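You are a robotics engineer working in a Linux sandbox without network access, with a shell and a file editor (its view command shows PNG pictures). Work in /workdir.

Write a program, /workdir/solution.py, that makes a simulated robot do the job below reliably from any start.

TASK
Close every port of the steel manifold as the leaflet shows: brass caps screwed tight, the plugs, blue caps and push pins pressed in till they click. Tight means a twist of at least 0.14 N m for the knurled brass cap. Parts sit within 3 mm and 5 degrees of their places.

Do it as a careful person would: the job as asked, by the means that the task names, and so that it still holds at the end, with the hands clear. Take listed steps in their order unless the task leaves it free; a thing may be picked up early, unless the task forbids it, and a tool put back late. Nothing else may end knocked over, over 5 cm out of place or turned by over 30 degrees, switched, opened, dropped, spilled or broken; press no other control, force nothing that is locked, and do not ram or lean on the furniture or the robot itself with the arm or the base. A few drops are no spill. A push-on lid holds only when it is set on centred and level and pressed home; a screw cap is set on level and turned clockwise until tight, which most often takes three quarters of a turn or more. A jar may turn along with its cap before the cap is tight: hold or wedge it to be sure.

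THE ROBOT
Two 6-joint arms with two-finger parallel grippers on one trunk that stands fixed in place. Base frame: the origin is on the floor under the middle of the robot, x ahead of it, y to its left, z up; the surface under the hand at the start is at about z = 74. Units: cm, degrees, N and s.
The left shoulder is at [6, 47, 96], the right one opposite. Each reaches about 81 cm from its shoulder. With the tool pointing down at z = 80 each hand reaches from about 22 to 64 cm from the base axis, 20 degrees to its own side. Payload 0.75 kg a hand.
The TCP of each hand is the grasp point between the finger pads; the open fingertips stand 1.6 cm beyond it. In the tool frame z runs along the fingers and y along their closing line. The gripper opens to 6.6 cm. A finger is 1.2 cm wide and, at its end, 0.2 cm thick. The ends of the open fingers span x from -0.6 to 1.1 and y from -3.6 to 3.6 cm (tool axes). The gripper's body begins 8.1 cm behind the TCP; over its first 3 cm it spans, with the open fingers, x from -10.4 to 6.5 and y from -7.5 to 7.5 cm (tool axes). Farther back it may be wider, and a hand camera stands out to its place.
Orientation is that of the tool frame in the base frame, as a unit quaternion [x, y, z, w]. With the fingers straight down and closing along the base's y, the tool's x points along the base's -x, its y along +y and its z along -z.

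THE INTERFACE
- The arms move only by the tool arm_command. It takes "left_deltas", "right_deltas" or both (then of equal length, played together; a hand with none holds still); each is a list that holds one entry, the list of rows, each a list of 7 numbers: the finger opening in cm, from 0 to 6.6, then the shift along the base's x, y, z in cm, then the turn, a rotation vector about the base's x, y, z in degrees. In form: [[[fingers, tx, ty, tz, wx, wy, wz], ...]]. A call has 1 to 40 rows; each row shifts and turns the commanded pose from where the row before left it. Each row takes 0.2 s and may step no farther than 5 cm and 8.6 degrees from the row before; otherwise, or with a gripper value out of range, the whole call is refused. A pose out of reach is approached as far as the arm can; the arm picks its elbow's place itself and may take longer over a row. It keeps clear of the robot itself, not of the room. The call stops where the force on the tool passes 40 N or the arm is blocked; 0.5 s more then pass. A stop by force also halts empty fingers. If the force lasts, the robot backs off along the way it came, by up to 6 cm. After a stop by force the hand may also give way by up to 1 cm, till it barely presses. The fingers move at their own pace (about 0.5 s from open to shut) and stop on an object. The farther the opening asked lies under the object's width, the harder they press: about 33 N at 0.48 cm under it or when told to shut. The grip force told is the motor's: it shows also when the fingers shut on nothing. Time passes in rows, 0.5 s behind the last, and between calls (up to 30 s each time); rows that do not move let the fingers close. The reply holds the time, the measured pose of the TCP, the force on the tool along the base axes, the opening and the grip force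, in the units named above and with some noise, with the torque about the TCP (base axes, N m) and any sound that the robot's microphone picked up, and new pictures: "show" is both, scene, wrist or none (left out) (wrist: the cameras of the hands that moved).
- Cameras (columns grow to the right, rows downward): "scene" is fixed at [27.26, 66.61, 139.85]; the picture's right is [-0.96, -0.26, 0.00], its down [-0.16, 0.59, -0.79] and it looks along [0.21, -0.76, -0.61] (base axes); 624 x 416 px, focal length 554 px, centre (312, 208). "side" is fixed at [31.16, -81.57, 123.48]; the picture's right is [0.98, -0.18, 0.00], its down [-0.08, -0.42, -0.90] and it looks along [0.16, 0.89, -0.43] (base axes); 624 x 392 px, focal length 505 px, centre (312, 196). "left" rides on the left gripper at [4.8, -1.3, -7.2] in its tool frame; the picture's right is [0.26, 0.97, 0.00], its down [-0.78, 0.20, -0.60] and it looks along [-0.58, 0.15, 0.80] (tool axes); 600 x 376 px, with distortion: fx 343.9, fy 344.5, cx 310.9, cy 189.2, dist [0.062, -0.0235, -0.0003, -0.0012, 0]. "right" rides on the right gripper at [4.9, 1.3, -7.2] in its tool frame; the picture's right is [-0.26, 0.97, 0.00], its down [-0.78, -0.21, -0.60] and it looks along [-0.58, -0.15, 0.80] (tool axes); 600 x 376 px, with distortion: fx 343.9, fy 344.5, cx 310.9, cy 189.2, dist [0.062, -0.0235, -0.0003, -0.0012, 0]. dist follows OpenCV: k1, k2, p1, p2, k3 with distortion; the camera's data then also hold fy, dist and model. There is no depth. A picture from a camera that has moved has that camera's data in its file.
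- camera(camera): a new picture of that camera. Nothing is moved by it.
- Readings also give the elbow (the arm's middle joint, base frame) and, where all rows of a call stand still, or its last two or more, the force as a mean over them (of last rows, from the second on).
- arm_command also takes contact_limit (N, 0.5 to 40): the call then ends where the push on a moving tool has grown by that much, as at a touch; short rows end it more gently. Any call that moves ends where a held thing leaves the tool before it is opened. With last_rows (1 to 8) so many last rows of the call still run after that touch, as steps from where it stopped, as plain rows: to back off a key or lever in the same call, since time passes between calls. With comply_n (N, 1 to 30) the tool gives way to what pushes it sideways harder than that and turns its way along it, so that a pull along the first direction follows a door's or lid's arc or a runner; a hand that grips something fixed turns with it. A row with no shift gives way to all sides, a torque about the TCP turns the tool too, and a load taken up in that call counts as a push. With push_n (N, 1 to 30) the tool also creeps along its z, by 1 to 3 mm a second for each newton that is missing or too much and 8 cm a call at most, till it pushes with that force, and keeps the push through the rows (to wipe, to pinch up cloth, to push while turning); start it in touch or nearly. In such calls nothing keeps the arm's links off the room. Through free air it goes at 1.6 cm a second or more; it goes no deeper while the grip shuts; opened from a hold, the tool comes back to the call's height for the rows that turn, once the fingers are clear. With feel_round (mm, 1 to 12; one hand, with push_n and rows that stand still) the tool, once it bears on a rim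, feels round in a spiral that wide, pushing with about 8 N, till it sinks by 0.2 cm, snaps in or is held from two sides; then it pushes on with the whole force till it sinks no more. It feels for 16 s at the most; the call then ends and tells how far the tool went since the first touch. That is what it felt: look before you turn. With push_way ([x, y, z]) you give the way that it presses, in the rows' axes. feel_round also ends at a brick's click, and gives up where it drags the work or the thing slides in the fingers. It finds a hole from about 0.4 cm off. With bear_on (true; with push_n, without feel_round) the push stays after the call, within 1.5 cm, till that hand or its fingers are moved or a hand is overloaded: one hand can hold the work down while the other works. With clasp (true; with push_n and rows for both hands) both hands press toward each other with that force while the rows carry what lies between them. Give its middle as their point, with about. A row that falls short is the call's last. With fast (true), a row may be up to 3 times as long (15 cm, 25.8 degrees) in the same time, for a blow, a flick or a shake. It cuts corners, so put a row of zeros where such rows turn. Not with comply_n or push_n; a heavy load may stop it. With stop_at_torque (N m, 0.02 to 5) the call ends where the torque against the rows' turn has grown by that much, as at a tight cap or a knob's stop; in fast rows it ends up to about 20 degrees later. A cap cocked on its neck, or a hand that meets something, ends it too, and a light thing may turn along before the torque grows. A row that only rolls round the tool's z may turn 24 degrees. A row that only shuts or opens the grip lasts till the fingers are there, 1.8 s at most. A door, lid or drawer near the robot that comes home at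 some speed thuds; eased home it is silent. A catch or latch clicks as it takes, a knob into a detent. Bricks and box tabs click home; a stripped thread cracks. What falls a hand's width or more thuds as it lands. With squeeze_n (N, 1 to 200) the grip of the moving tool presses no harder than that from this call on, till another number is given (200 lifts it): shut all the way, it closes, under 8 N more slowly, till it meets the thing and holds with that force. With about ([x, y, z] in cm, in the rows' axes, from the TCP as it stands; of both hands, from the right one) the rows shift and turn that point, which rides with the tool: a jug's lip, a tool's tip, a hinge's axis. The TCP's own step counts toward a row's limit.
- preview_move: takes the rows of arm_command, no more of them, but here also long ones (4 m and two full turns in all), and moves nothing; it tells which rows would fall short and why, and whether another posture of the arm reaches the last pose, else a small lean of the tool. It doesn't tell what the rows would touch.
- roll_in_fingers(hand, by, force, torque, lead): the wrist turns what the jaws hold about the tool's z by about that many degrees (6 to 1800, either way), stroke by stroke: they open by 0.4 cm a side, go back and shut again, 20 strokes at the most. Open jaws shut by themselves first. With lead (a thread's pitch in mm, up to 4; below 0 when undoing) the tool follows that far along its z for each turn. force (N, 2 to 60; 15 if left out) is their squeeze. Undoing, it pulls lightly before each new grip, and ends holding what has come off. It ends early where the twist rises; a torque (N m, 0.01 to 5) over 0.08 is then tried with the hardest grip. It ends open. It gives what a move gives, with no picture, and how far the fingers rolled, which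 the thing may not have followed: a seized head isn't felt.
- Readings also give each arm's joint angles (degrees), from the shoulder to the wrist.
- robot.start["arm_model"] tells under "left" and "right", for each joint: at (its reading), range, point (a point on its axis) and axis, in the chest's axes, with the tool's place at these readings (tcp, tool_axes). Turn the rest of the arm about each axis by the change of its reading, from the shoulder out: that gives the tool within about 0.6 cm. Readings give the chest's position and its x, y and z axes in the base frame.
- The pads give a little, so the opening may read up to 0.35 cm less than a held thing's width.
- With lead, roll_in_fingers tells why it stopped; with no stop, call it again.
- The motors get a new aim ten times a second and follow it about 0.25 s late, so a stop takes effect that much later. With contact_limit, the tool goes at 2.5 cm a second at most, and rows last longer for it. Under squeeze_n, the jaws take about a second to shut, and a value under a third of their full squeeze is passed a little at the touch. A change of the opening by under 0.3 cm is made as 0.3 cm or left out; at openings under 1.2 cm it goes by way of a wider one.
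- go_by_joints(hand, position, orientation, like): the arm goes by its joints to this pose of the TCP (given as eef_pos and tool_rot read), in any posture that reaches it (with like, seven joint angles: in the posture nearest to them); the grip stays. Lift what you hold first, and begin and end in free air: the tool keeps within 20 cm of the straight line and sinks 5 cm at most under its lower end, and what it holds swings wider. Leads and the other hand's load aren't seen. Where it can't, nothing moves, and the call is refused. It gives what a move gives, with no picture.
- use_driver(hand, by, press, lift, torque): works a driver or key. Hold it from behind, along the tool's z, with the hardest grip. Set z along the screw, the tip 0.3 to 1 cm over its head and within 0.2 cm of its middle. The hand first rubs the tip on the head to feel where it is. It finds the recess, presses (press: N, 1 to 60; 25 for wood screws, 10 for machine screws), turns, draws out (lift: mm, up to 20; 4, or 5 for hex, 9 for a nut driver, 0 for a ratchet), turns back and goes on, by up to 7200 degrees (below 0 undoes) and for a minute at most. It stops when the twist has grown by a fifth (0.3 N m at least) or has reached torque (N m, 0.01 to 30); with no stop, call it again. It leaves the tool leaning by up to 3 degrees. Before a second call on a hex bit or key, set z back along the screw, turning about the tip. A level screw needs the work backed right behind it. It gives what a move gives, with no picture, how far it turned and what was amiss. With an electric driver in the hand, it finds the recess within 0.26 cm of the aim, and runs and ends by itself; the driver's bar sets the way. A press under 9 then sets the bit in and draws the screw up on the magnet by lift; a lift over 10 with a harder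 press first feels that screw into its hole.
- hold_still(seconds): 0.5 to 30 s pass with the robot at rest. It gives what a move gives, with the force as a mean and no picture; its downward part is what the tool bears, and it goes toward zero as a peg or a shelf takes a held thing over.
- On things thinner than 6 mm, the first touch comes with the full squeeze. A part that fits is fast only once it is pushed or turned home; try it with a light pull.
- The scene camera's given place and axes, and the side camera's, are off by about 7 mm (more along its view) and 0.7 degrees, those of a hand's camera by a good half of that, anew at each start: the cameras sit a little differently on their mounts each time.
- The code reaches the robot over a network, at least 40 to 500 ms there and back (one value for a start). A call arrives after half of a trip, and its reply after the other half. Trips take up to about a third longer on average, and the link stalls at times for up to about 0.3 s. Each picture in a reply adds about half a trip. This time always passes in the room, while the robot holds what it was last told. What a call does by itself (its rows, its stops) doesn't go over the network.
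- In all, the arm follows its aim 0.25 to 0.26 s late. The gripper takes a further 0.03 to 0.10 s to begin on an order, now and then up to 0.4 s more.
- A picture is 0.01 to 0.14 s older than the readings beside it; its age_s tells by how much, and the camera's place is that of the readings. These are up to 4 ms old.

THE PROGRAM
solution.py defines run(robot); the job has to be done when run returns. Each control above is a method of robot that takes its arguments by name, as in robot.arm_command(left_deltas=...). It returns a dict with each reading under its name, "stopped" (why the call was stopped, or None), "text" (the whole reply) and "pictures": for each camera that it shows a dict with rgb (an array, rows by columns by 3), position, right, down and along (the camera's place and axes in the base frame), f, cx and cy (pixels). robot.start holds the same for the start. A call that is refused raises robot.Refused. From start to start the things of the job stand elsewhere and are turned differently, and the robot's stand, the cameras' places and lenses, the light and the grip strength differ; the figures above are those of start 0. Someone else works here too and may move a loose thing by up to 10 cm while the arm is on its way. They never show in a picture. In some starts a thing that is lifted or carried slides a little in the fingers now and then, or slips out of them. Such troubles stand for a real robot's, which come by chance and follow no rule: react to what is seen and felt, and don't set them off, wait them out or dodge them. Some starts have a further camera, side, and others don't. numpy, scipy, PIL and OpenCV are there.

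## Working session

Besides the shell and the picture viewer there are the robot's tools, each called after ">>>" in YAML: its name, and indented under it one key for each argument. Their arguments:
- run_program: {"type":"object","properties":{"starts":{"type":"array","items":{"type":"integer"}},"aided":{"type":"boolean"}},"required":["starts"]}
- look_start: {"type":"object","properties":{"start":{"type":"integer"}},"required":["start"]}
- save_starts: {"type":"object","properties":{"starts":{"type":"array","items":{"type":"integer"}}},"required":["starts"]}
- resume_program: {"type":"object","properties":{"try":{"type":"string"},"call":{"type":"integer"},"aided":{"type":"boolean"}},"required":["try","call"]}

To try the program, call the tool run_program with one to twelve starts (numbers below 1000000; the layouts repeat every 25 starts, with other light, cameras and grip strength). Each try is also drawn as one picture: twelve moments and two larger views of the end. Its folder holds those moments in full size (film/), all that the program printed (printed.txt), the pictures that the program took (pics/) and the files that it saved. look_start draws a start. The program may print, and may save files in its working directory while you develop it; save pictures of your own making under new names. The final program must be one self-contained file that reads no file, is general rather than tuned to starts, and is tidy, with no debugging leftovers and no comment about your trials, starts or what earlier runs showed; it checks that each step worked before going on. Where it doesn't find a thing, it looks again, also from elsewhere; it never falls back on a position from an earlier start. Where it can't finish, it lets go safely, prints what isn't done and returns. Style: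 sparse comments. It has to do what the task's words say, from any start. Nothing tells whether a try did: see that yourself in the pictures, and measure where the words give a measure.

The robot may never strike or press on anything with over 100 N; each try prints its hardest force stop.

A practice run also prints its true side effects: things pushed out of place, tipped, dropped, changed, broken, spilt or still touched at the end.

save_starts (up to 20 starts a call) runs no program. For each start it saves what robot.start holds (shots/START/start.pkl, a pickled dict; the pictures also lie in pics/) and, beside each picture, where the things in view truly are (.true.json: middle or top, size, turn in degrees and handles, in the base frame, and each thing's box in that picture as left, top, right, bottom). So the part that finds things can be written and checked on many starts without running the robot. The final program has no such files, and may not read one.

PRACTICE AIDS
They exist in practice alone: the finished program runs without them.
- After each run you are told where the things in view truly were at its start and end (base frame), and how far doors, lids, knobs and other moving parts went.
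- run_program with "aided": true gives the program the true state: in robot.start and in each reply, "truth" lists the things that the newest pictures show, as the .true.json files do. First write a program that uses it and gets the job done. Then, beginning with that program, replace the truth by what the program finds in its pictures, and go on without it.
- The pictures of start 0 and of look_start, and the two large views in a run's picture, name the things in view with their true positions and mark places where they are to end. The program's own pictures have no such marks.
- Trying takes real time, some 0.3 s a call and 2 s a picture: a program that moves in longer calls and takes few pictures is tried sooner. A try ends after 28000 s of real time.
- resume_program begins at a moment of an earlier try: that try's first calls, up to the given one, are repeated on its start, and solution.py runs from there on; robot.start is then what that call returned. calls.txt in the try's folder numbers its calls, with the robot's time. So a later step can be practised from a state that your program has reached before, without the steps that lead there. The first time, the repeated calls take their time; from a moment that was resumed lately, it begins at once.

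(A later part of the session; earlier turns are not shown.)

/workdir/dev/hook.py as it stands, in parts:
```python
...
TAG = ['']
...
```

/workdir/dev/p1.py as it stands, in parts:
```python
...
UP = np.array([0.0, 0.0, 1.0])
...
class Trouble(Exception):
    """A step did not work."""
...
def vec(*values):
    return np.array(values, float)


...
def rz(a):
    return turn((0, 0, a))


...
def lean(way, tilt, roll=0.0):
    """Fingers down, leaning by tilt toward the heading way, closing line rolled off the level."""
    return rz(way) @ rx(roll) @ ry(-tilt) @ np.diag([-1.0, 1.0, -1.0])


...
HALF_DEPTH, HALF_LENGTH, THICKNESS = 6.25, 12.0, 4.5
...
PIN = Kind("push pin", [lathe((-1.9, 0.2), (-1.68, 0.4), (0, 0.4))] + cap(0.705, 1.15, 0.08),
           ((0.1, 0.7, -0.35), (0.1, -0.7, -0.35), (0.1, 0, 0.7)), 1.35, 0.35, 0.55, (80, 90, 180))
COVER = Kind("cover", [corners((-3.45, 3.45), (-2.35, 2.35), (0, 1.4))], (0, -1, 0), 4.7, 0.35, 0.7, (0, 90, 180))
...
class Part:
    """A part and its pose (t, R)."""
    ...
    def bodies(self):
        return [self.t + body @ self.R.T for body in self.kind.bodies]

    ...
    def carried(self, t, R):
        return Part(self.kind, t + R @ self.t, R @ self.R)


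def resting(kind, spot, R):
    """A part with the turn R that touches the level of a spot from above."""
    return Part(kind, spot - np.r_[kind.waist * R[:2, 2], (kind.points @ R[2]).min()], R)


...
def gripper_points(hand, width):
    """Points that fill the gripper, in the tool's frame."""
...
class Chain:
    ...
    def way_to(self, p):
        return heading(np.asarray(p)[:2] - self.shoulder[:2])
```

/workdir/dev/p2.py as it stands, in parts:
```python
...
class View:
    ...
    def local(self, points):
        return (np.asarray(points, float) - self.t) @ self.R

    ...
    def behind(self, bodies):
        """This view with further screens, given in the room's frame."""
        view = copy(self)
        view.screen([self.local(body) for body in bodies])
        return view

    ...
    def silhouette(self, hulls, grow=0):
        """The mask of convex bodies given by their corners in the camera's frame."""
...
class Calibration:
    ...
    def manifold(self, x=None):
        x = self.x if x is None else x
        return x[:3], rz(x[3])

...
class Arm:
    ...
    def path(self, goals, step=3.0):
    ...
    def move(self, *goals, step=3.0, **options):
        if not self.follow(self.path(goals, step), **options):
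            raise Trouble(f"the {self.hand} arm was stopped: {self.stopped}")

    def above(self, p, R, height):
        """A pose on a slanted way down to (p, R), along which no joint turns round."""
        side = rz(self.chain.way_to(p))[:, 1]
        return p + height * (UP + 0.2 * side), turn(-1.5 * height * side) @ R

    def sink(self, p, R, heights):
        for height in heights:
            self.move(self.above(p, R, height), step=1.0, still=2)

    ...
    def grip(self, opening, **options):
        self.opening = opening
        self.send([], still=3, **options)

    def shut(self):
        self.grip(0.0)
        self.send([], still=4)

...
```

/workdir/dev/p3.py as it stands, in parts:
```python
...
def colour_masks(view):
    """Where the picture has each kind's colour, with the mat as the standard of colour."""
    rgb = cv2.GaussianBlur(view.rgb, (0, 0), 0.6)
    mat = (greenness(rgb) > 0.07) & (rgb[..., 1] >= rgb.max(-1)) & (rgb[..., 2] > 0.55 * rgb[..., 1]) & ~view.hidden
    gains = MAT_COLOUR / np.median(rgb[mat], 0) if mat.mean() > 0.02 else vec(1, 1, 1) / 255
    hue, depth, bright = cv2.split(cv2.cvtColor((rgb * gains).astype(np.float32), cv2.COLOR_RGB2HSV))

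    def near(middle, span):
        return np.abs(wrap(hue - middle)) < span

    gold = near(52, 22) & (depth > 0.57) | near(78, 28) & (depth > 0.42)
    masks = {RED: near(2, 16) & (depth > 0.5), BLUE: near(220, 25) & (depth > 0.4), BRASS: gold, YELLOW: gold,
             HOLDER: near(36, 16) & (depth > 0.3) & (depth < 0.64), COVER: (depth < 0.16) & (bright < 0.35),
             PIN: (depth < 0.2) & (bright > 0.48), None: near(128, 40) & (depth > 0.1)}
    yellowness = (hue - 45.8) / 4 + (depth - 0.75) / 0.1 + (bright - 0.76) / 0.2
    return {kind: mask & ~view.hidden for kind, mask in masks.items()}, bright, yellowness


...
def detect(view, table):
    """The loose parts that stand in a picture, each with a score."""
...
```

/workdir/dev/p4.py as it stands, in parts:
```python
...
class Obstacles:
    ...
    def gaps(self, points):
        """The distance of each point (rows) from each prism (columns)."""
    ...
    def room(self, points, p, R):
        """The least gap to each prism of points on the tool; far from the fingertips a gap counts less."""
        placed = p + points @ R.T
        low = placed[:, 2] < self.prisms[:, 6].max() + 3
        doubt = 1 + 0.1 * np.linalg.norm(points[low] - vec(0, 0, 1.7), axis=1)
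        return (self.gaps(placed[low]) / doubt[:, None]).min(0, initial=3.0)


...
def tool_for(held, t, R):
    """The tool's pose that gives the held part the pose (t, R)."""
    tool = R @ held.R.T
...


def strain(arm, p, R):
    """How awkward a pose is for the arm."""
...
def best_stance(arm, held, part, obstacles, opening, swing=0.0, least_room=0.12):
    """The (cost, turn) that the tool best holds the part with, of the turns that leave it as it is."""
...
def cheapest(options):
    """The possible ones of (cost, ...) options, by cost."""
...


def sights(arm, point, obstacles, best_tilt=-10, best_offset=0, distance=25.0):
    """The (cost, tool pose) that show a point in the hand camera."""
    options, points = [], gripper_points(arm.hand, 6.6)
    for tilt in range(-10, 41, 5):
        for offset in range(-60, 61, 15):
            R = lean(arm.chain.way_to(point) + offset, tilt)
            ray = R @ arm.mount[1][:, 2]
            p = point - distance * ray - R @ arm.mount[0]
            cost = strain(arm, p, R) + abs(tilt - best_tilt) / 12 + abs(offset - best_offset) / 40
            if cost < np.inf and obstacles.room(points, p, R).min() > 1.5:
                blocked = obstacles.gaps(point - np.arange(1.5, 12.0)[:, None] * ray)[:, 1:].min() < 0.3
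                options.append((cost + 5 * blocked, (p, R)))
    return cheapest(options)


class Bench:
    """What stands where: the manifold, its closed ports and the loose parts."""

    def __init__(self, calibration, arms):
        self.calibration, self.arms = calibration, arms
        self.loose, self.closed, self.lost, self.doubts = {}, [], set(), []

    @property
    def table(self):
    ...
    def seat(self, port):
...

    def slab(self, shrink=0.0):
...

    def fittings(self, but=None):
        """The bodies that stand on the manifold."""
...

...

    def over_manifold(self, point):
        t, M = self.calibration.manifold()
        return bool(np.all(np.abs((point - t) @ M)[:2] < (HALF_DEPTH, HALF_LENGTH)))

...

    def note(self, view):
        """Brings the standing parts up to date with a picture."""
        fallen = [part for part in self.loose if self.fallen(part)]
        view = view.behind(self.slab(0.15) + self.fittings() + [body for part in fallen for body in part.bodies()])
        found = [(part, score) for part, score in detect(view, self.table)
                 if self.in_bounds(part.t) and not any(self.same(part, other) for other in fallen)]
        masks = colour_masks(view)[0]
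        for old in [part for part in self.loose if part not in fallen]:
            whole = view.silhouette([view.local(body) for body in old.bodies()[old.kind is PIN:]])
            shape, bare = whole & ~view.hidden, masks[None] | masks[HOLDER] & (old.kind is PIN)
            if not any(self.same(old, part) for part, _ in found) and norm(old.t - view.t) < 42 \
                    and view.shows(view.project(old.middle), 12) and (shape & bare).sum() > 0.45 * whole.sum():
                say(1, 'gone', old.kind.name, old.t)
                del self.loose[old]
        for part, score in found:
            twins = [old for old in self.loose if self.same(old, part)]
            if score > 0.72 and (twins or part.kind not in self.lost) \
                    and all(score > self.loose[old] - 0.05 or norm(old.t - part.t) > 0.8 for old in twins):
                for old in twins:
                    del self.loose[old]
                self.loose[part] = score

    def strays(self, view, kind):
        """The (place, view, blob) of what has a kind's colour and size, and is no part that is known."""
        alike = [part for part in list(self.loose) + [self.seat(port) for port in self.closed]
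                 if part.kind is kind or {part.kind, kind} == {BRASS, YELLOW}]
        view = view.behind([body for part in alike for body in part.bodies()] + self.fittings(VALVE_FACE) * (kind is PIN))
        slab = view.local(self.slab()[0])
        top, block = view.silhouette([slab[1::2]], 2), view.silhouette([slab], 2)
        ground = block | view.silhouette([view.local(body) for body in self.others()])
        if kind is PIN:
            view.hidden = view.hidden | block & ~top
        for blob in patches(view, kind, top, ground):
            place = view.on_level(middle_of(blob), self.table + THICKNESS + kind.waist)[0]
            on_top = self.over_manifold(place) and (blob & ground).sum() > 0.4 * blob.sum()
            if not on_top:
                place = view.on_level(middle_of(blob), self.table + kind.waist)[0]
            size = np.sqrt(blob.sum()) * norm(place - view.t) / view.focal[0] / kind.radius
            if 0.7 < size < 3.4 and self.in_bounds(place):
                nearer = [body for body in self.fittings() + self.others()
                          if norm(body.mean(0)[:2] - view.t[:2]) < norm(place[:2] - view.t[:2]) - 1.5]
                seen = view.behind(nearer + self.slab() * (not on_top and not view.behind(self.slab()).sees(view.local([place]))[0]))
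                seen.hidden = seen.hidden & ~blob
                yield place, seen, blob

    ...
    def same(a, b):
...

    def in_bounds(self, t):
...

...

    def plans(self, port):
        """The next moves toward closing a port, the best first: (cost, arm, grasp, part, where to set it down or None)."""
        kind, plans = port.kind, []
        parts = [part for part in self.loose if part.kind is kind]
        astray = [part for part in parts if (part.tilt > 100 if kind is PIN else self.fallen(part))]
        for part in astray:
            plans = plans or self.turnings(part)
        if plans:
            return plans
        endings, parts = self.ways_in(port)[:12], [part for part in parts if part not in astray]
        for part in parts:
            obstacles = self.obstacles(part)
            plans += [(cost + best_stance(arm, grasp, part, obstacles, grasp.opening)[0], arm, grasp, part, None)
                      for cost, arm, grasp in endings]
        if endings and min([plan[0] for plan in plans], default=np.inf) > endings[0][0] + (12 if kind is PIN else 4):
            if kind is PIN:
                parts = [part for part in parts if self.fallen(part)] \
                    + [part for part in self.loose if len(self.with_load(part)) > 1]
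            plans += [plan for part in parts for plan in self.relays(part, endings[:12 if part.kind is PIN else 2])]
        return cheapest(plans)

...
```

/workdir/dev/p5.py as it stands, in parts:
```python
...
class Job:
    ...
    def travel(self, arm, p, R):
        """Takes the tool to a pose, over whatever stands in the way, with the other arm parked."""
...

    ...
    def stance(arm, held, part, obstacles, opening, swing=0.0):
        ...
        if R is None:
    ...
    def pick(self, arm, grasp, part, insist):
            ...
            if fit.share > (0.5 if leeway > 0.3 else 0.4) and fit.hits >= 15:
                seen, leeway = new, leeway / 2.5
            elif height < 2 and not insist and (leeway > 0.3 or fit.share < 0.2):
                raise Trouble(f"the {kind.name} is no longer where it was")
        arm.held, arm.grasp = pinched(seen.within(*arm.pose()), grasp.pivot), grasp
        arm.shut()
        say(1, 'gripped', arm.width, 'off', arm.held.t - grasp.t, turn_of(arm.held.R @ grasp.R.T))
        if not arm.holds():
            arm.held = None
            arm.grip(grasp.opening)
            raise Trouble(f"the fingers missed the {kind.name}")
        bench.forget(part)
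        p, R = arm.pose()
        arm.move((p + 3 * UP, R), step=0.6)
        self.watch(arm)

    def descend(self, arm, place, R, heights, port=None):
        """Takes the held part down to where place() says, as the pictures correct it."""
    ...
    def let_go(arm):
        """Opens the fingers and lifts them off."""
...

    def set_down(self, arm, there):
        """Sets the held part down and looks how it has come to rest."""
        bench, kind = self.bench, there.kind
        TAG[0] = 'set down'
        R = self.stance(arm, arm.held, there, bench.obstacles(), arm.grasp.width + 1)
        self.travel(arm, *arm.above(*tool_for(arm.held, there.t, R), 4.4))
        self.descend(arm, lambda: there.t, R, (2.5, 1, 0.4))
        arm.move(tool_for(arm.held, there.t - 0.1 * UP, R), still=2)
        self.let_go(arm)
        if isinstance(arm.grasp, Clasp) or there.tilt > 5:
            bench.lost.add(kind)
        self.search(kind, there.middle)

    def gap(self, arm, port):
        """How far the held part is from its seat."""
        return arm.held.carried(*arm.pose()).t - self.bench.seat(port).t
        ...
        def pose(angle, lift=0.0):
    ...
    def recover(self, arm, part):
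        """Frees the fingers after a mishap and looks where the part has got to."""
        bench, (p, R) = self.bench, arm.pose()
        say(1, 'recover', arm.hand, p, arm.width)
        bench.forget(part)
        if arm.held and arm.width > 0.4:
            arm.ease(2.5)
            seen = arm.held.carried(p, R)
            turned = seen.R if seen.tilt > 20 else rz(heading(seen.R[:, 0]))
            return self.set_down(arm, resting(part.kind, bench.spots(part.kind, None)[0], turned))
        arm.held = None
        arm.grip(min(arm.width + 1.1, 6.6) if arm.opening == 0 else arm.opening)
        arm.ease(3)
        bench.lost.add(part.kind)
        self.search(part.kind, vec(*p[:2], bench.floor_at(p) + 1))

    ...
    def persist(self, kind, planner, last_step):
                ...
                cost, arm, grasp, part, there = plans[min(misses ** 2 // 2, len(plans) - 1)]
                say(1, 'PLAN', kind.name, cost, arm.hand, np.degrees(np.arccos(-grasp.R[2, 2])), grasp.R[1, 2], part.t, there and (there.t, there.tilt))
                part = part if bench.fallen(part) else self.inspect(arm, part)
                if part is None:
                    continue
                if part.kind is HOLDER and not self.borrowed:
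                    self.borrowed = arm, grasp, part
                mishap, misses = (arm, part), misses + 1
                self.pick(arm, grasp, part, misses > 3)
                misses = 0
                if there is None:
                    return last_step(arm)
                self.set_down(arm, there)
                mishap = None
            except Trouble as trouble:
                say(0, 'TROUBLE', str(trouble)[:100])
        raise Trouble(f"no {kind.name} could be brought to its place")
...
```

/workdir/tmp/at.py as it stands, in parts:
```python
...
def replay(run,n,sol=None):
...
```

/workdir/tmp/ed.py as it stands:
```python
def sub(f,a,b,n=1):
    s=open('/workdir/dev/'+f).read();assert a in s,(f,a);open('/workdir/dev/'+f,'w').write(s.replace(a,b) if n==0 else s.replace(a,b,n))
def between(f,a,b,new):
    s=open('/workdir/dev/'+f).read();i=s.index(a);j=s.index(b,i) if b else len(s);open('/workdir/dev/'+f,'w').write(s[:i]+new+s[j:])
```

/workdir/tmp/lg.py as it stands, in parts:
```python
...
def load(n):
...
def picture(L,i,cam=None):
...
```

```bash
cd /workdir; tmp/sd 29_210 902 918; tmp/sd 29_207 677 683;  tmp/sd 29_207 725 740; tmp/sd 29_205 40 200 "TROUBLE|found|PLAN|no plan|gone" | cut -c1-120; python3 tmp/lg.py 29_207 3 0.8 679-682 735-738 && echo ok
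```

```text
[902] pose 78.71 (88, np.int64(0), 0) [0.94 0.96 0.91]
[902] bore 0.74 0.13
[902] bore 0.62 0.1
[902] bore 0.62 0.8
[902] examined cover 3 0.94 [58.7 -8.76 78.48] 0.0 0.0 TRUE-me [-0.07 -0. 0.2] z[78.5, 80.3] yaw -92.0 tilt 3
[902] found 0.94 [59. -9. 78.] 0
[902] PLAN cover 6.57 right 36.0 0.0 [58.7 -8.76 78.48] (array([35. , -8. , 73.98]), 0.0)
[907] sink 1.7 51 0.53 [-0.17 0.03 0.04 -0. -0. -0.2] at [58.53 -8.73 78.53] TRUE-me [0.1 -0.03 0.16] z[78.5, 80.3] yaw -92.0 tilt 3
[909] sink 0.7 42 0.42 [0.02 0.06 -0.01 -0. -0. 0.55] at [58.55 -8.67 78.47] TRUE-me [0.08 -0.09 0.21] z[78.5, 80.3] yaw -92.0 tilt 3
[911] sink 0 40 0.43 [0.01 0.01 -0.02 -0. -0. -0.04] at [58.56 -8.66 78.46] TRUE-me [0.07 -0.1 0.22] z[78.5, 80.3] yaw -92.0 tilt 3
[913] gripped 4.65 off [-0.02 -0. -0.03] [0.08 0.03 -0.02]
[915] held 2.5 103 0.72 [-0.12 -0.01 -0.16 0.14 3.72 0.13] at [58.66 -8.74 81.6] TRUE-me [0.07 -0.06 -0.01] z[81.4, 83.2] yaw -91.0 tilt 4
[915] TROUBLE the right arm has no room for the cover
[915] recover right [58.63 -10.44 83.56] 4.65
[917] TROUBLE the right arm has no room for the cover
[917] recover right [58.72 -10.47 86.09] 4.65
[677] pose 79.12 (92, np.int64(0), 0) [0.93 0.93 0.95]
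[677] bore 0.63 0.12
[677] bore 0.61 0.09
[677] bore 0.62 0.12
[677] examined cover 3 0.93 [59.42 1.53 78.54] 0.0 0.0 TRUE-me [-0.28 0.22 0.3] z[78.5, 80.6] yaw -89.0 tilt 5
[677] found 0.93 [59. 2. 79.] 0
[677] PLAN cover 11.48 left 44.44 0.12 [59.42 1.53 78.54] (array([35. , 8. , 74.04]), 0.0)
[682] sink 1.7 36 0.4 [-0.21 0.08 0.29 -0. -0. -1.57] at [59.21 1.61 78.82] TRUE-me [-0.07 0.14 0.01] z[78.5, 80.6] yaw -89.0 tilt 5
[682] TROUBLE the cover is no longer where it was
[682] recover left [59.36 3.67 82.76] 6.55
[725] pose 79.14 (92, np.int64(0), 0) [0.93 0.92 0.95]
[725] bore 0.62 0.13
[725] bore 0.61 0.09
[725] bore 0.62 0.12
[725] examined cover 3 0.93 [59.45 1.55 78.54] 0.0 0.0 TRUE-me [-0.3 0.2 0.3] z[78.5, 80.6] yaw -89.0 tilt 5
[725] found 0.93 [59. 2. 79.] 0
[725] PLAN cover 11.62 left 44.44 0.12 [59.45 1.55 78.54] (array([37. , 6. , 74.04]), 8.537736462515939e-07)
[730] sink 1.7 33 0.38 [-0.25 0.04 0.34 -0. -0. -1.52] at [59.2 1.59 78.88] TRUE-me [-0.05 0.16 -0.04] z[78.5, 80.6] yaw -89.0 tilt 5
[732] sink 0.7 43 0.36 [-0.26 -0. 0.33 -0. -0. -1.36] at [59.19 1.54 78.87] TRUE-me [-0.04 0.21 -0.03] z[78.5, 80.6] yaw -89.0 tilt 5
[734] sink 0 48 0.4 [-0.24 0.05 0.39 -0. -0. -1.49] at [59.21 1.6 78.93] TRUE-me [-0.06 0.15 -0.09] z[78.5, 80.6] yaw -89.0 tilt 5
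[736] gripped 4.73 off [-0.07 -0.02 0.02] [-0.27 -0.14 0.08]
[738] held 2.5 103 0.73 [-0.25 0.1 -0.41 -0.41 -5.05 -2.03] at [59.55 0.97 82.36] TRUE-me [-0.1 0.11 -0.22] z[81.9, 83.8] yaw -89.0 tilt 3
[738] TROUBLE the left arm has no room for the cover
[738] recover left [59.27 2.93 84.35] 4.73
[740] TROUBLE the left arm has no room for the cover
[740] recover left [59.19 3.03 86.74] 4.73
[50] PLAN brass cap 1.71 left 12.0 0.0 [48.02 25.66 73.99] None
[73] TROUBLE drop over port 1.5
[84] found 0.82 [53. 12. 80.] 90
[84] PLAN brass cap 2.43 left 105.0 0.0 [52.79 12.17 79.68] (array([32.54, 4.8 , 75.18]), 90.0)
[119] found 0.89 [33. 5. 75.] 90
[119] PLAN brass cap 4.6 right 40.0 0.0 [32.62 4.83 75.18] (array([33. , 4. , 73.93]), 0.0)
[157] found 0.9 [33. 4. 74.] 0
[157] PLAN brass cap 1.9 left 12.0 0.0 [44.04 20.98 73.93] None
[179] TROUBLE drop over port 3.6
ok
```

View /workdir/tmp/a.png

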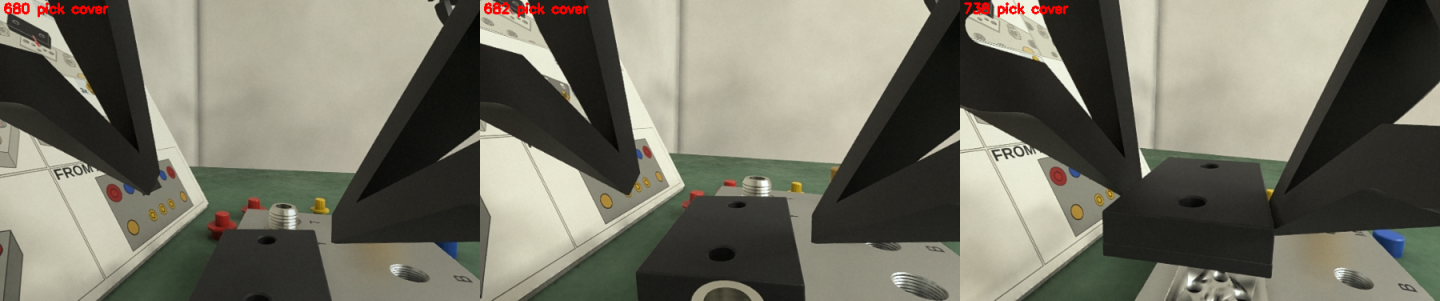

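```bash
cd /workdir; tmp/sd 29_205 179 260 "examined|pose|recover|PLAN|gone"| cut -c1-150; python3 tmp/lg.py 29_205 3 0.8 180-202 && echo ok
```

```text
[179] recover left [52.76 10.73 89.78] 0.0
[221] PLAN brass cap 1.91 left 12.0 0.0 [33.09 3.74 73.93] None
[244] recover left [52.89 10.75 89.43] 0.0
[257] pose 75.01 (340, np.int64(90), 0) [0.91 0.87 0.9]
[257] examined brass cap 3 0.89 [64.63 23.77 75.18] 90.0 -20.0 TRUE-me [-0.06 -0.01 0.05] z[73.6, 76.9] yaw -107.0 tilt 90
[257] PLAN brass cap 1.67 left 115.0 0.0 [64.63 23.77 75.18] (array([38.54, 0.8 , 75.18]), 90.0)
ok
```

View /workdir/tmp/a.png

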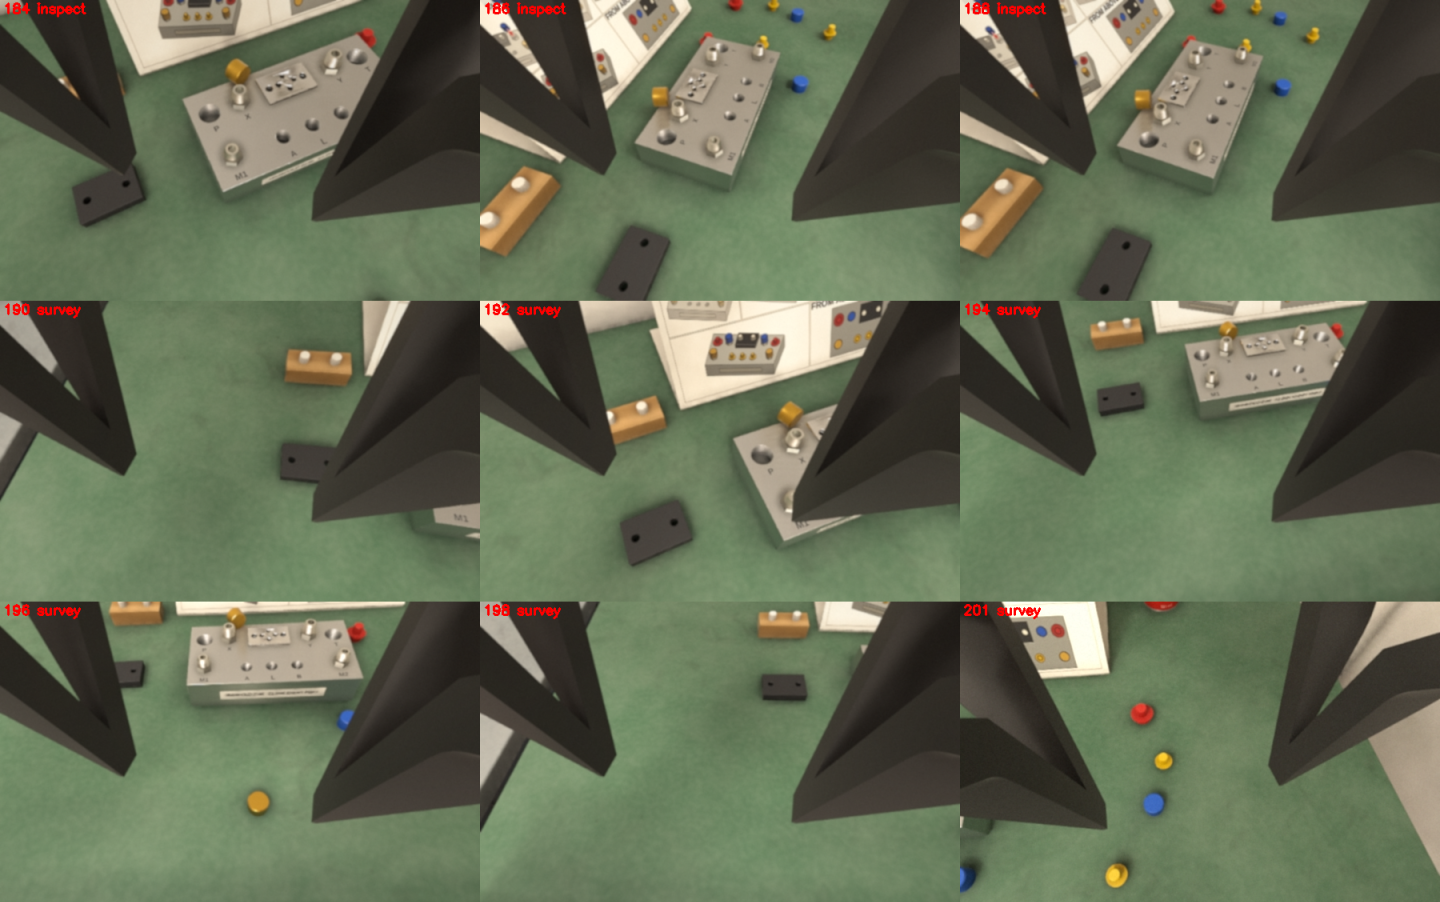

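```bash
cd /workdir/tmp; python3 - <<'E'
from ed import *
sub('p4.py','''    def over_manifold(self, point):
        t, M = self.calibration.manifold()
        return bool(np.all(np.abs((point - t) @ M)[:2] < (HALF_DEPTH, HALF_LENGTH)))''','''    def over_manifold(self, point):
        t, M = self.calibration.manifold()
        return bool(np.all(np.abs((point - t) @ M)[:2] < (HALF_DEPTH + 1, HALF_LENGTH + 1)))''')
sub('p4.py',"(blob & ground).sum() > 0.4 * blob.sum()","(blob & ground).sum() > 0.15 * blob.sum()")
between('p4.py','def sights(','class Bench','''def sights(arm, point, obstacles, best_tilt=-10, best_offset=0, distance=25.0):
    """The (cost, tool pose) that show a point in the hand camera, from farther off if need be."""
    options, points = [], gripper_points(arm.hand, 6.6)
    for tilt in range(-10, 41, 5):
        for offset in range(-60, 61, 15):
            R = lean(arm.chain.way_to(point) + offset, tilt)
            ray = R @ arm.mount[1][:, 2]
            p = point - distance * ray - R @ arm.mount[0]
            cost = strain(arm, p, R) + abs(tilt - best_tilt) / 12 + abs(offset - best_offset) / 40
            if cost < np.inf and obstacles.room(points, p, R).min() > 1.5:
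                blocked = obstacles.gaps(point - np.arange(1.5, 12.0)[:, None] * ray)[:, 1:].min() < 0.3
                options.append((cost + 5 * blocked, (p, R)))
    if options or distance > 33:
        return cheapest(options)
    return sights(arm, point, obstacles, best_tilt, best_offset, distance + 5)


''')
between('p4.py','    def note(self','        for old in [part for part in self.loose if part not in fallen]','''    def note(self, view):
        """Brings the standing parts up to date with a picture."""
        fallen = [part for part in self.loose if self.fallen(part)]
        whole_view = view.behind(self.fittings() + [body for part in fallen for body in part.bodies()])
        view = whole_view.behind(self.slab(0.15))
        masks, all_masks = colour_masks(view)[0], colour_masks(whole_view)[0]

        def sound(part):
            shape = view.silhouette([view.local(body) for body in part.bodies()])
            before_slab = part.kind not in (PIN, COVER) and (all_masks[part.kind] & view.hidden)[shape].mean() > 0.15
            return self.in_bounds(part.t) and not before_slab and not any(self.same(part, other) for other in fallen)

        found = [(part, score) for part, score in detect(view, self.table) if sound(part)]
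''')
between('p5.py','    def set_down(self','        self.let_go(arm)\n        if isinstance','''    def set_down(self, arm, there):
        """Sets the held part down and looks how it has come to rest."""
        bench, kind = self.bench, there.kind
        TAG[0] = 'set down'
        for rise in (0, 0.2, 0.4, 0.8, 1.6):
            spot = there.t + rise * UP
            R = best_stance(arm, arm.held, Part(kind, spot, there.R), bench.obstacles(), arm.grasp.width + 1, 0, 0.02)[1]
            if R is not None:
                break
        else:
            raise Trouble(f"the {arm.hand} arm has no room to set the {kind.name} down")
        self.travel(arm, *arm.above(*tool_for(arm.held, spot, R), 4.4))
        self.descend(arm, lambda: spot, R, (2.5, 1, 0.4))
        arm.move(tool_for(arm.held, spot - 0.1 * UP, R), still=2)
''')
between('p5.py','            seen = arm.held.carried(p, R)\n','        arm.held = None\n        arm.grip(min(arm.width + 1.1, 6.6) if','''            return self.set_down(arm, bench.rest_for(arm))
''')
sub('p4.py','''    def plans(self, port):''','''    def rest_for(self, arm):
        """A free place for the part that an arm holds: upright if it is nearly so, else as it is held."""
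        seen, obstacles = arm.held.carried(*arm.pose()), self.obstacles()
        spots = self.spots(seen.kind, None)[:24:4]
        for R in [np.eye(3)] * (seen.tilt < 20) + [seen.R]:
            places = [resting(seen.kind, spot, rz(yaw) @ R) for spot in spots for yaw in range(0, 360, 30)]
            options = cheapest((best_stance(arm, arm.held, there.carried(1.6 * UP, np.eye(3)), obstacles, arm.width + 1)[0], there)
                               for there in places)
            if options:
                return options[0][1]
        raise Trouble(f"there is no place for the {seen.kind.name}")

    def plans(self, port):''')
sub('p5.py',"misses > 3","misses > 2")
E
cd ..; tmp/sd 29_211 829 900 "examined|pose|recover|PLAN|gone"| cut -c1-150 | head; python3 tmp/lg.py 29_211 3 0.8 830-844 && echo ok
```

```text
[829] recover left [59.1 4.7 85.91] 0.0
[840] pose 78.23 (172, np.int64(45), 90) [0.76 0.34 0.78]
[840] examined cover 3 0.63 [57.15 6.6 79.25] 135.0 -8.0 TRUE-me [-1.08 -0.16 1.54] z[78.5, 82.2] yaw -98.0 tilt 31
[868] pose 78.51 (172, np.int64(68), 90) [0.81 0.36 0.81]
[868] examined cover 3 0.66 [56.69 6.75 79.3] 112.0 -8.0 TRUE-me [-0.78 -0.29 1.26] z[78.5, 82.2] yaw -98.0 tilt 31
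[881] pose 74.03 (88, np.int64(41), 90) [0.12 0.59]
[881] examined cover 2 0.36 [32.15 63.15 76.6] 139.0 -92.0 TRUE-me [24.42 -56.33 4.23] z[78.5, 82.2] yaw -98.0 tilt 31
[892] PLAN cover 22.37 left 117.88 0.88 [56.69 6.75 79.3] (array([33.61, 3.78, 77.72]), 112.0)
[898] recover left [57.32 7.19 82.12] 6.1
ok
```

View /workdir/tmp/a.png

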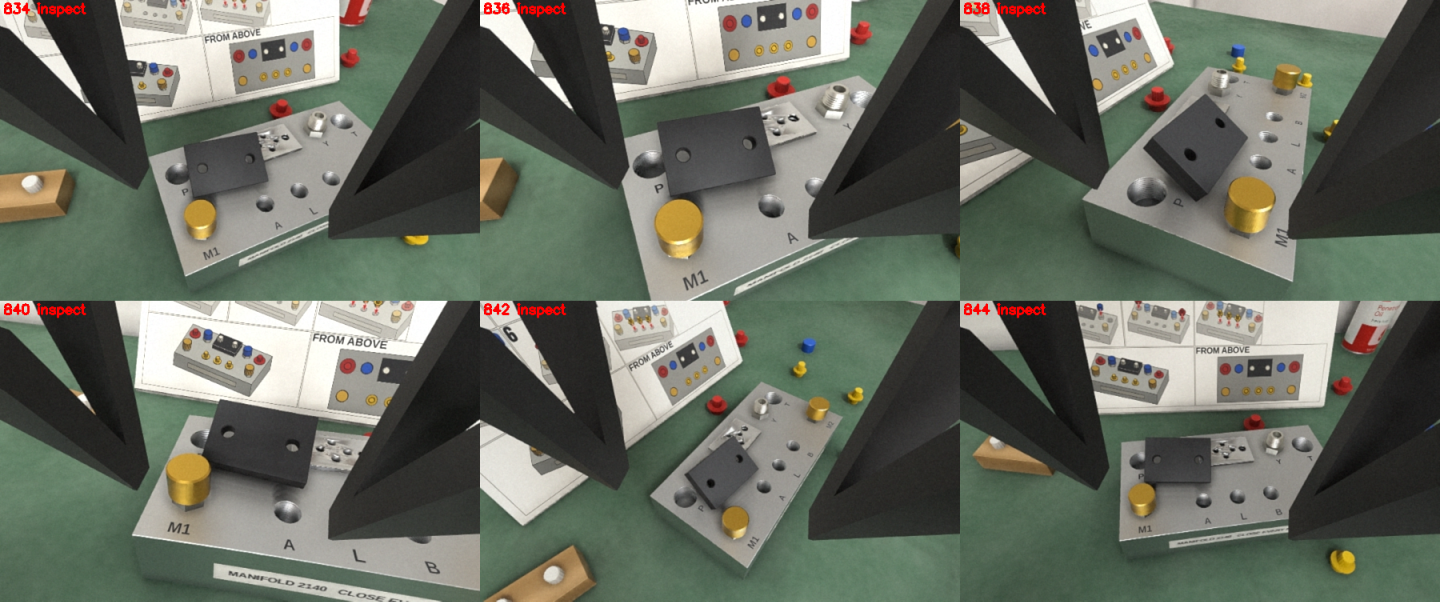

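```bash
cd /workdir/tmp; python3 - <<'E'
from ed import *
sub('p3.py',"COVER: (depth < 0.16) & (bright < 0.35)","COVER: (depth < 0.16) & (bright < 0.44)")
E
cd ..; python3 tmp/ex.py 29_211 COVER 836 838 840 && echo ok; cat tmp/sv.py | head -50
```

```text
836 [(array([57.19,  6.31, 79.2 ]), np.int64(14148))]
838 [(array([56.79,  6.18, 79.2 ]), np.int64(10527))]
840 [(array([57.44,  6.22, 79.2 ]), np.int64(13081))]
pose 79.52779978516413 (172, np.int64(30), 90) [0.84 0.85 0.88]
bore 0.9665148994564063 0.35576974868774425
bore 0.6851437098909541 0.08874547958374013
bore 0.9191516610270064 0.40636209249496424
[56.59  6.64 79.67] 29.999999999999993 0.8548412468893308 [[-0.14, 0.86, -0.5], [-0.99, -0.12, 0.07], [-0.0, 0.5, 0.87]]
plan 8.2 left Clasp 5.784928658549554 [[-0.98, -0.16, -0.1], [-0.13, 0.96, -0.25], [0.14, -0.24, -0.96]] (array([36.67,  5.88, 75.72]), 29.999999999999993, [[0.8, -0.3, 0.5], [0.3, 0.9, 0.2], [-0.5, 0.0, 0.9]])
plan 8.21 left Clasp 5.784928658549554 [[-0.98, -0.16, -0.1], [-0.13, 0.96, -0.25], [0.14, -0.24, -0.96]] (array([34.67,  1.88, 75.72]), 29.999999999999993, [[0.8, -0.3, 0.5], [0.3, 0.9, 0.2], [-0.5, 0.0, 0.9]])
1.4316842555999756
ok
import sys; sys.path.insert(0,'/workdir/tmp')
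from lg import *
import json
exec(open('/workdir/dev/p1.py').read());exec(open('/workdir/dev/p2.py').read())
np.set_printoptions(precision=2,suppress=True,linewidth=200)
KN={'knurled brass cap':BRASS,'thread cap':BLUE,'large port plug':RED,'small port plug':YELLOW,'push pin':PIN,'valve face cover':COVER,'push pin holder':HOLDER}
def truth(s):
    th={}
    for f in glob.glob(f'/workdir/shots/{s%25}/pics/*.true.json'):
        for t in json.load(open(f))['things']: th[(t['name'],tuple(t['centre']))]=t
    man=[vec(*t['centre'][:2],78.5) for t in th.values() if t['name']=='steel manifold'][0]
    parts=[Part(KN[t['name']],(*t['centre'][:2],76.6 if t['name']=='push pin' else 74),rz(t['yaw'])) for t in th.values() if t['name'] in KN]
    if not any(p.kind is HOLDER for p in parts):
        P=[p for p in parts if p.kind is PIN];parts.append(Part(HOLDER,(P[0].t+P[1].t)/2-2.6*UP,P[0].R))
    return man,parts
def views(s,run=9):
    st,L,N=load(f'{run}_{s}');man,parts=truth(s)
    for hand,i,t,R,(mt,mR),pose,w,mount in N:
        v=View(picture(L,i));v.t,v.R=man+mR.T@(t-mt),mR.T@R
        f=[(h-mount[0])@mount[1] for h in finger_hulls(w)];v.hidden=v.silhouette(f,4)
        for h in f:v.screen(h)
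        yield i,v,man,parts
if __name__=='__main__':
  for s in(1,4,5,10,11,18):
    acc={}
    for i,v,man,parts in views(s):
        hsv=cv2.cvtColor(v.rgb/255,cv2.COLOR_RGB2HSV);hsv[...,0]=wrap(hsv[...,0]-120)+120
        box=v.silhouette([v.local(man+corners((-6.25,6.25),(-12,12),(-4.5,2)))])
        g=greenness(v.rgb);mat=(g>.1)&~v.hidden
        hsv[...,2]/=np.median(hsv[...,2][mat])
        acc.setdefault('mat',[]).append(hsv[mat][::50]);acc.setdefault('finger',[]).append(hsv[cv2.erode(v.hidden.astype(np.uint8),np.ones((25,25)))>0][::50])
        for p in parts:
            if not v.sees(v.local(p.t[None])).all():continue
            m=cv2.erode(v.silhouette([v.local(b) for b in p.bodies()]).astype(np.uint8),np.ones((7,7)))>0
            acc.setdefault(p.kind.name,[]).append(hsv[m&~v.hidden&~box])
    for k,a in sorted(acc.items()):
        a=np.concatenate(a);q=np.percentile(a,[8,50,92],axis=0)
        if len(a):print(s,f'{k:12s}','h',q[:,0].round(0),'s',q[:,1],'v',q[:,2])
```

View /workdir/tmp/a.png

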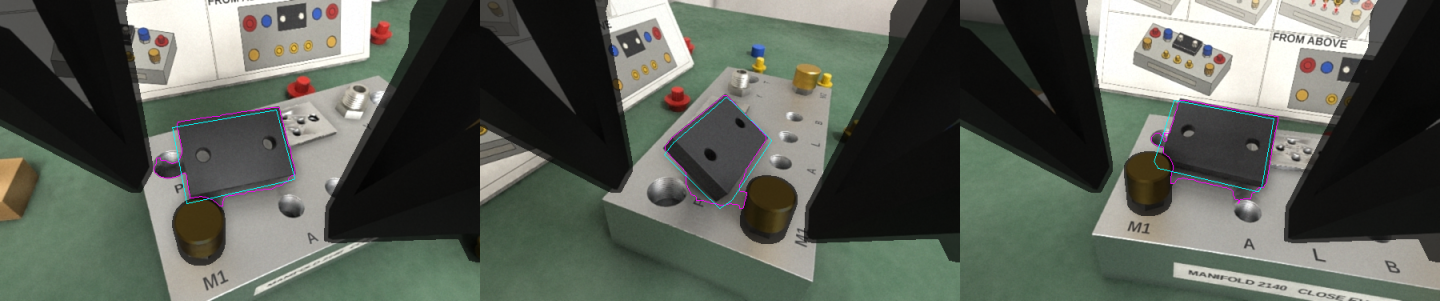

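```bash
cd /workdir; dev/mk p1.py p2.py p3.py p4.py p5.py; cp solution.py tmp/cur.py; cat > tmp/sur.py <<'E'
import sys; sys.path.insert(0,'/workdir/tmp')
from at import *
import collections
for run in sys.argv[1:]:
    st,L,_=load(run); n=max(i for i,l in enumerate(L[:80]) if l[1]=='survey')+1
    G,job,F=replay(run,n,'/workdir/tmp/cur.py')
    c=collections.defaultdict(list)
    for p,s in job.bench.loose.items():c[p.kind.name[:3]].append(round(float(s),2))
    print(run,len(job.bench.loose),dict(sorted(c.items())))
E
(python3 tmp/sur.py 26_200 26_212 26_213 26_214 26_215 26_216 26_217 > tmp/o1.txt 2>&1 &  python3 tmp/sur.py 26_218 29_205 29_207 29_208 29_209 29_210 29_211 > tmp/o2.txt 2>&1; wait); cat tmp/o1.txt tmp/o2.txt | cut -c1-220
```

```text
26_200 13 {'blu': [0.97, 0.98], 'bra': [0.89, 0.82], 'cov': [0.93], 'pin': [0.87], 'pus': [0.87, 0.87], 'red': [0.95, 0.93], 'yel': [0.94, 0.91, 0.9]}
26_212 13 {'blu': [0.97, 0.95], 'bra': [0.93, 0.91], 'cov': [0.92], 'pin': [0.85], 'pus': [0.85, 0.85], 'red': [0.96, 0.89], 'yel': [0.94, 0.92, 0.92]}
26_213 13 {'blu': [0.97, 0.96], 'bra': [0.9, 0.92], 'cov': [0.91], 'pin': [0.88], 'pus': [0.88, 0.88], 'red': [0.89, 0.9], 'yel': [0.92, 0.93, 0.92]}
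26_214 13 {'blu': [0.97, 0.98], 'bra': [0.93, 0.92], 'cov': [0.93], 'pin': [0.88], 'pus': [0.88, 0.88], 'red': [0.96, 0.89], 'yel': [0.87, 0.91, 0.89]}
26_215 13 {'blu': [0.97, 0.96], 'bra': [0.88, 0.86], 'cov': [0.93], 'pin': [0.9], 'pus': [0.9, 0.9], 'red': [0.96, 0.93], 'yel': [0.94, 0.94, 0.92]}
26_216 13 {'blu': [0.97, 0.95], 'bra': [0.87, 0.84], 'cov': [0.9], 'pin': [0.87], 'pus': [0.87, 0.87], 'red': [0.95, 0.94], 'yel': [0.95, 0.94, 0.92]}
26_217 13 {'blu': [0.97, 0.97], 'bra': [0.91, 0.86], 'cov': [0.93], 'pin': [0.91], 'pus': [0.91, 0.91], 'red': [0.94, 0.94], 'yel': [0.87, 0.92, 0.92]}
26_218 13 {'blu': [0.97, 0.97], 'bra': [0.89, 0.8], 'cov': [0.9], 'pin': [0.87], 'pus': [0.87, 0.87], 'red': [0.95, 0.93], 'yel': [0.89, 0.92, 0.93]}
29_205 13 {'blu': [0.96, 0.94], 'bra': [0.87, 0.83], 'cov': [0.92], 'pin': [0.89], 'pus': [0.89, 0.89], 'red': [0.96, 0.89], 'yel': [0.92, 0.9, 0.91]}
29_207 13 {'blu': [0.96, 0.96], 'bra': [0.91, 0.91], 'cov': [0.94], 'pin': [0.85], 'pus': [0.88, 0.85], 'red': [0.97, 0.93], 'yel': [0.85, 0.87, 0.87]}
29_208 13 {'blu': [0.97, 0.97], 'bra': [0.88, 0.84], 'cov': [0.93], 'pin': [0.88], 'pus': [0.88, 0.88], 'red': [0.92, 0.88], 'yel': [0.96, 0.93, 0.92]}
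29_209 13 {'blu': [0.97, 0.98], 'bra': [0.91, 0.79], 'cov': [0.91], 'pin': [0.88], 'pus': [0.88, 0.88], 'red': [0.96, 0.93], 'yel': [0.92, 0.92, 0.94]}
29_210 13 {'blu': [0.95, 0.96], 'bra': [0.91, 0.85], 'cov': [0.89], 'pin': [0.88], 'pus': [0.88, 0.88], 'red': [0.94, 0.89], 'yel': [0.91, 0.89, 0.93]}
29_211 13 {'blu': [0.97, 0.97], 'bra': [0.91, 0.93], 'cov': [0.92], 'pin': [0.89], 'pus': [0.89, 0.89], 'red': [0.92, 0.94], 'yel': [0.87, 0.91, 0.88]}
```

```bash
cd /workdir; cat > dev/x2.py <<'E'

DROPS = {'valve face': 5}
STEPS = STEPS[1:2]
ATTEMPTS = 26; LAST = 3
_fit_into = Job.fit_into
def fit_into(self, arm, port):
    if DROPS.get(port.name):
        DROPS[port.name] -= 1
        rng = np.random.default_rng(int(abs(arm.q).sum() * 1000))
        bench = self.bench
        R = self.stance(arm, arm.held, bench.seat(port), bench.obstacles(None, port), port.kind.width + 1, port.swing)
        entry = tool_for(arm.held, bench.seat(port).t + port.depth * UP, rz(port.swing) @ R)
        goal = arm.above(*entry, 4.4)
        if rng.uniform() < 0.08:
            self.travel(arm, *goal)
            h = rng.uniform(1, 4); arm.sink(*entry, [h]); arm.grip(min(arm.width + 1.0, 6.6)); where = f'over port {h:.1f}'
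            p, R0 = arm.pose(); arm.move((p + 3 * UP, R0))
        else:
            p, R0 = arm.pose()
            arm.move((vec(*p[:2], goal[0][2] - 2), R0), step=1.5)
            poses = arm.path([goal], 2.0)
            k = int(rng.uniform(0.0, 0.7) * len(poses))
            if k: arm.move(*poses[:k])
            where = f'at {arm.pose()[0].round()}'
            if port.kind is COVER and rng.uniform() < 0.6:
                p, R0 = arm.pose(); arm.move((p + 3 * UP, lean(arm.chain.way_to(p), -15, rng.uniform(-25, 25))))
                poses = [(arm.pose()[0] + vec(0, 1.5 * j, 0), arm.pose()[1]) for j in range(1, 5)]; k = 0
            arm.opening = min(arm.width + 1.0, 6.6)
            arm.move(*poses[k:k + 4])
        arm.shut()
        raise Trouble('drop ' + where)
    return _fit_into(self, arm, port)
Job.fit_into = fit_into
E
dev/mk p1.py p2.py p3.py p4.py p5.py x2.py
```

```text
(no output)
```

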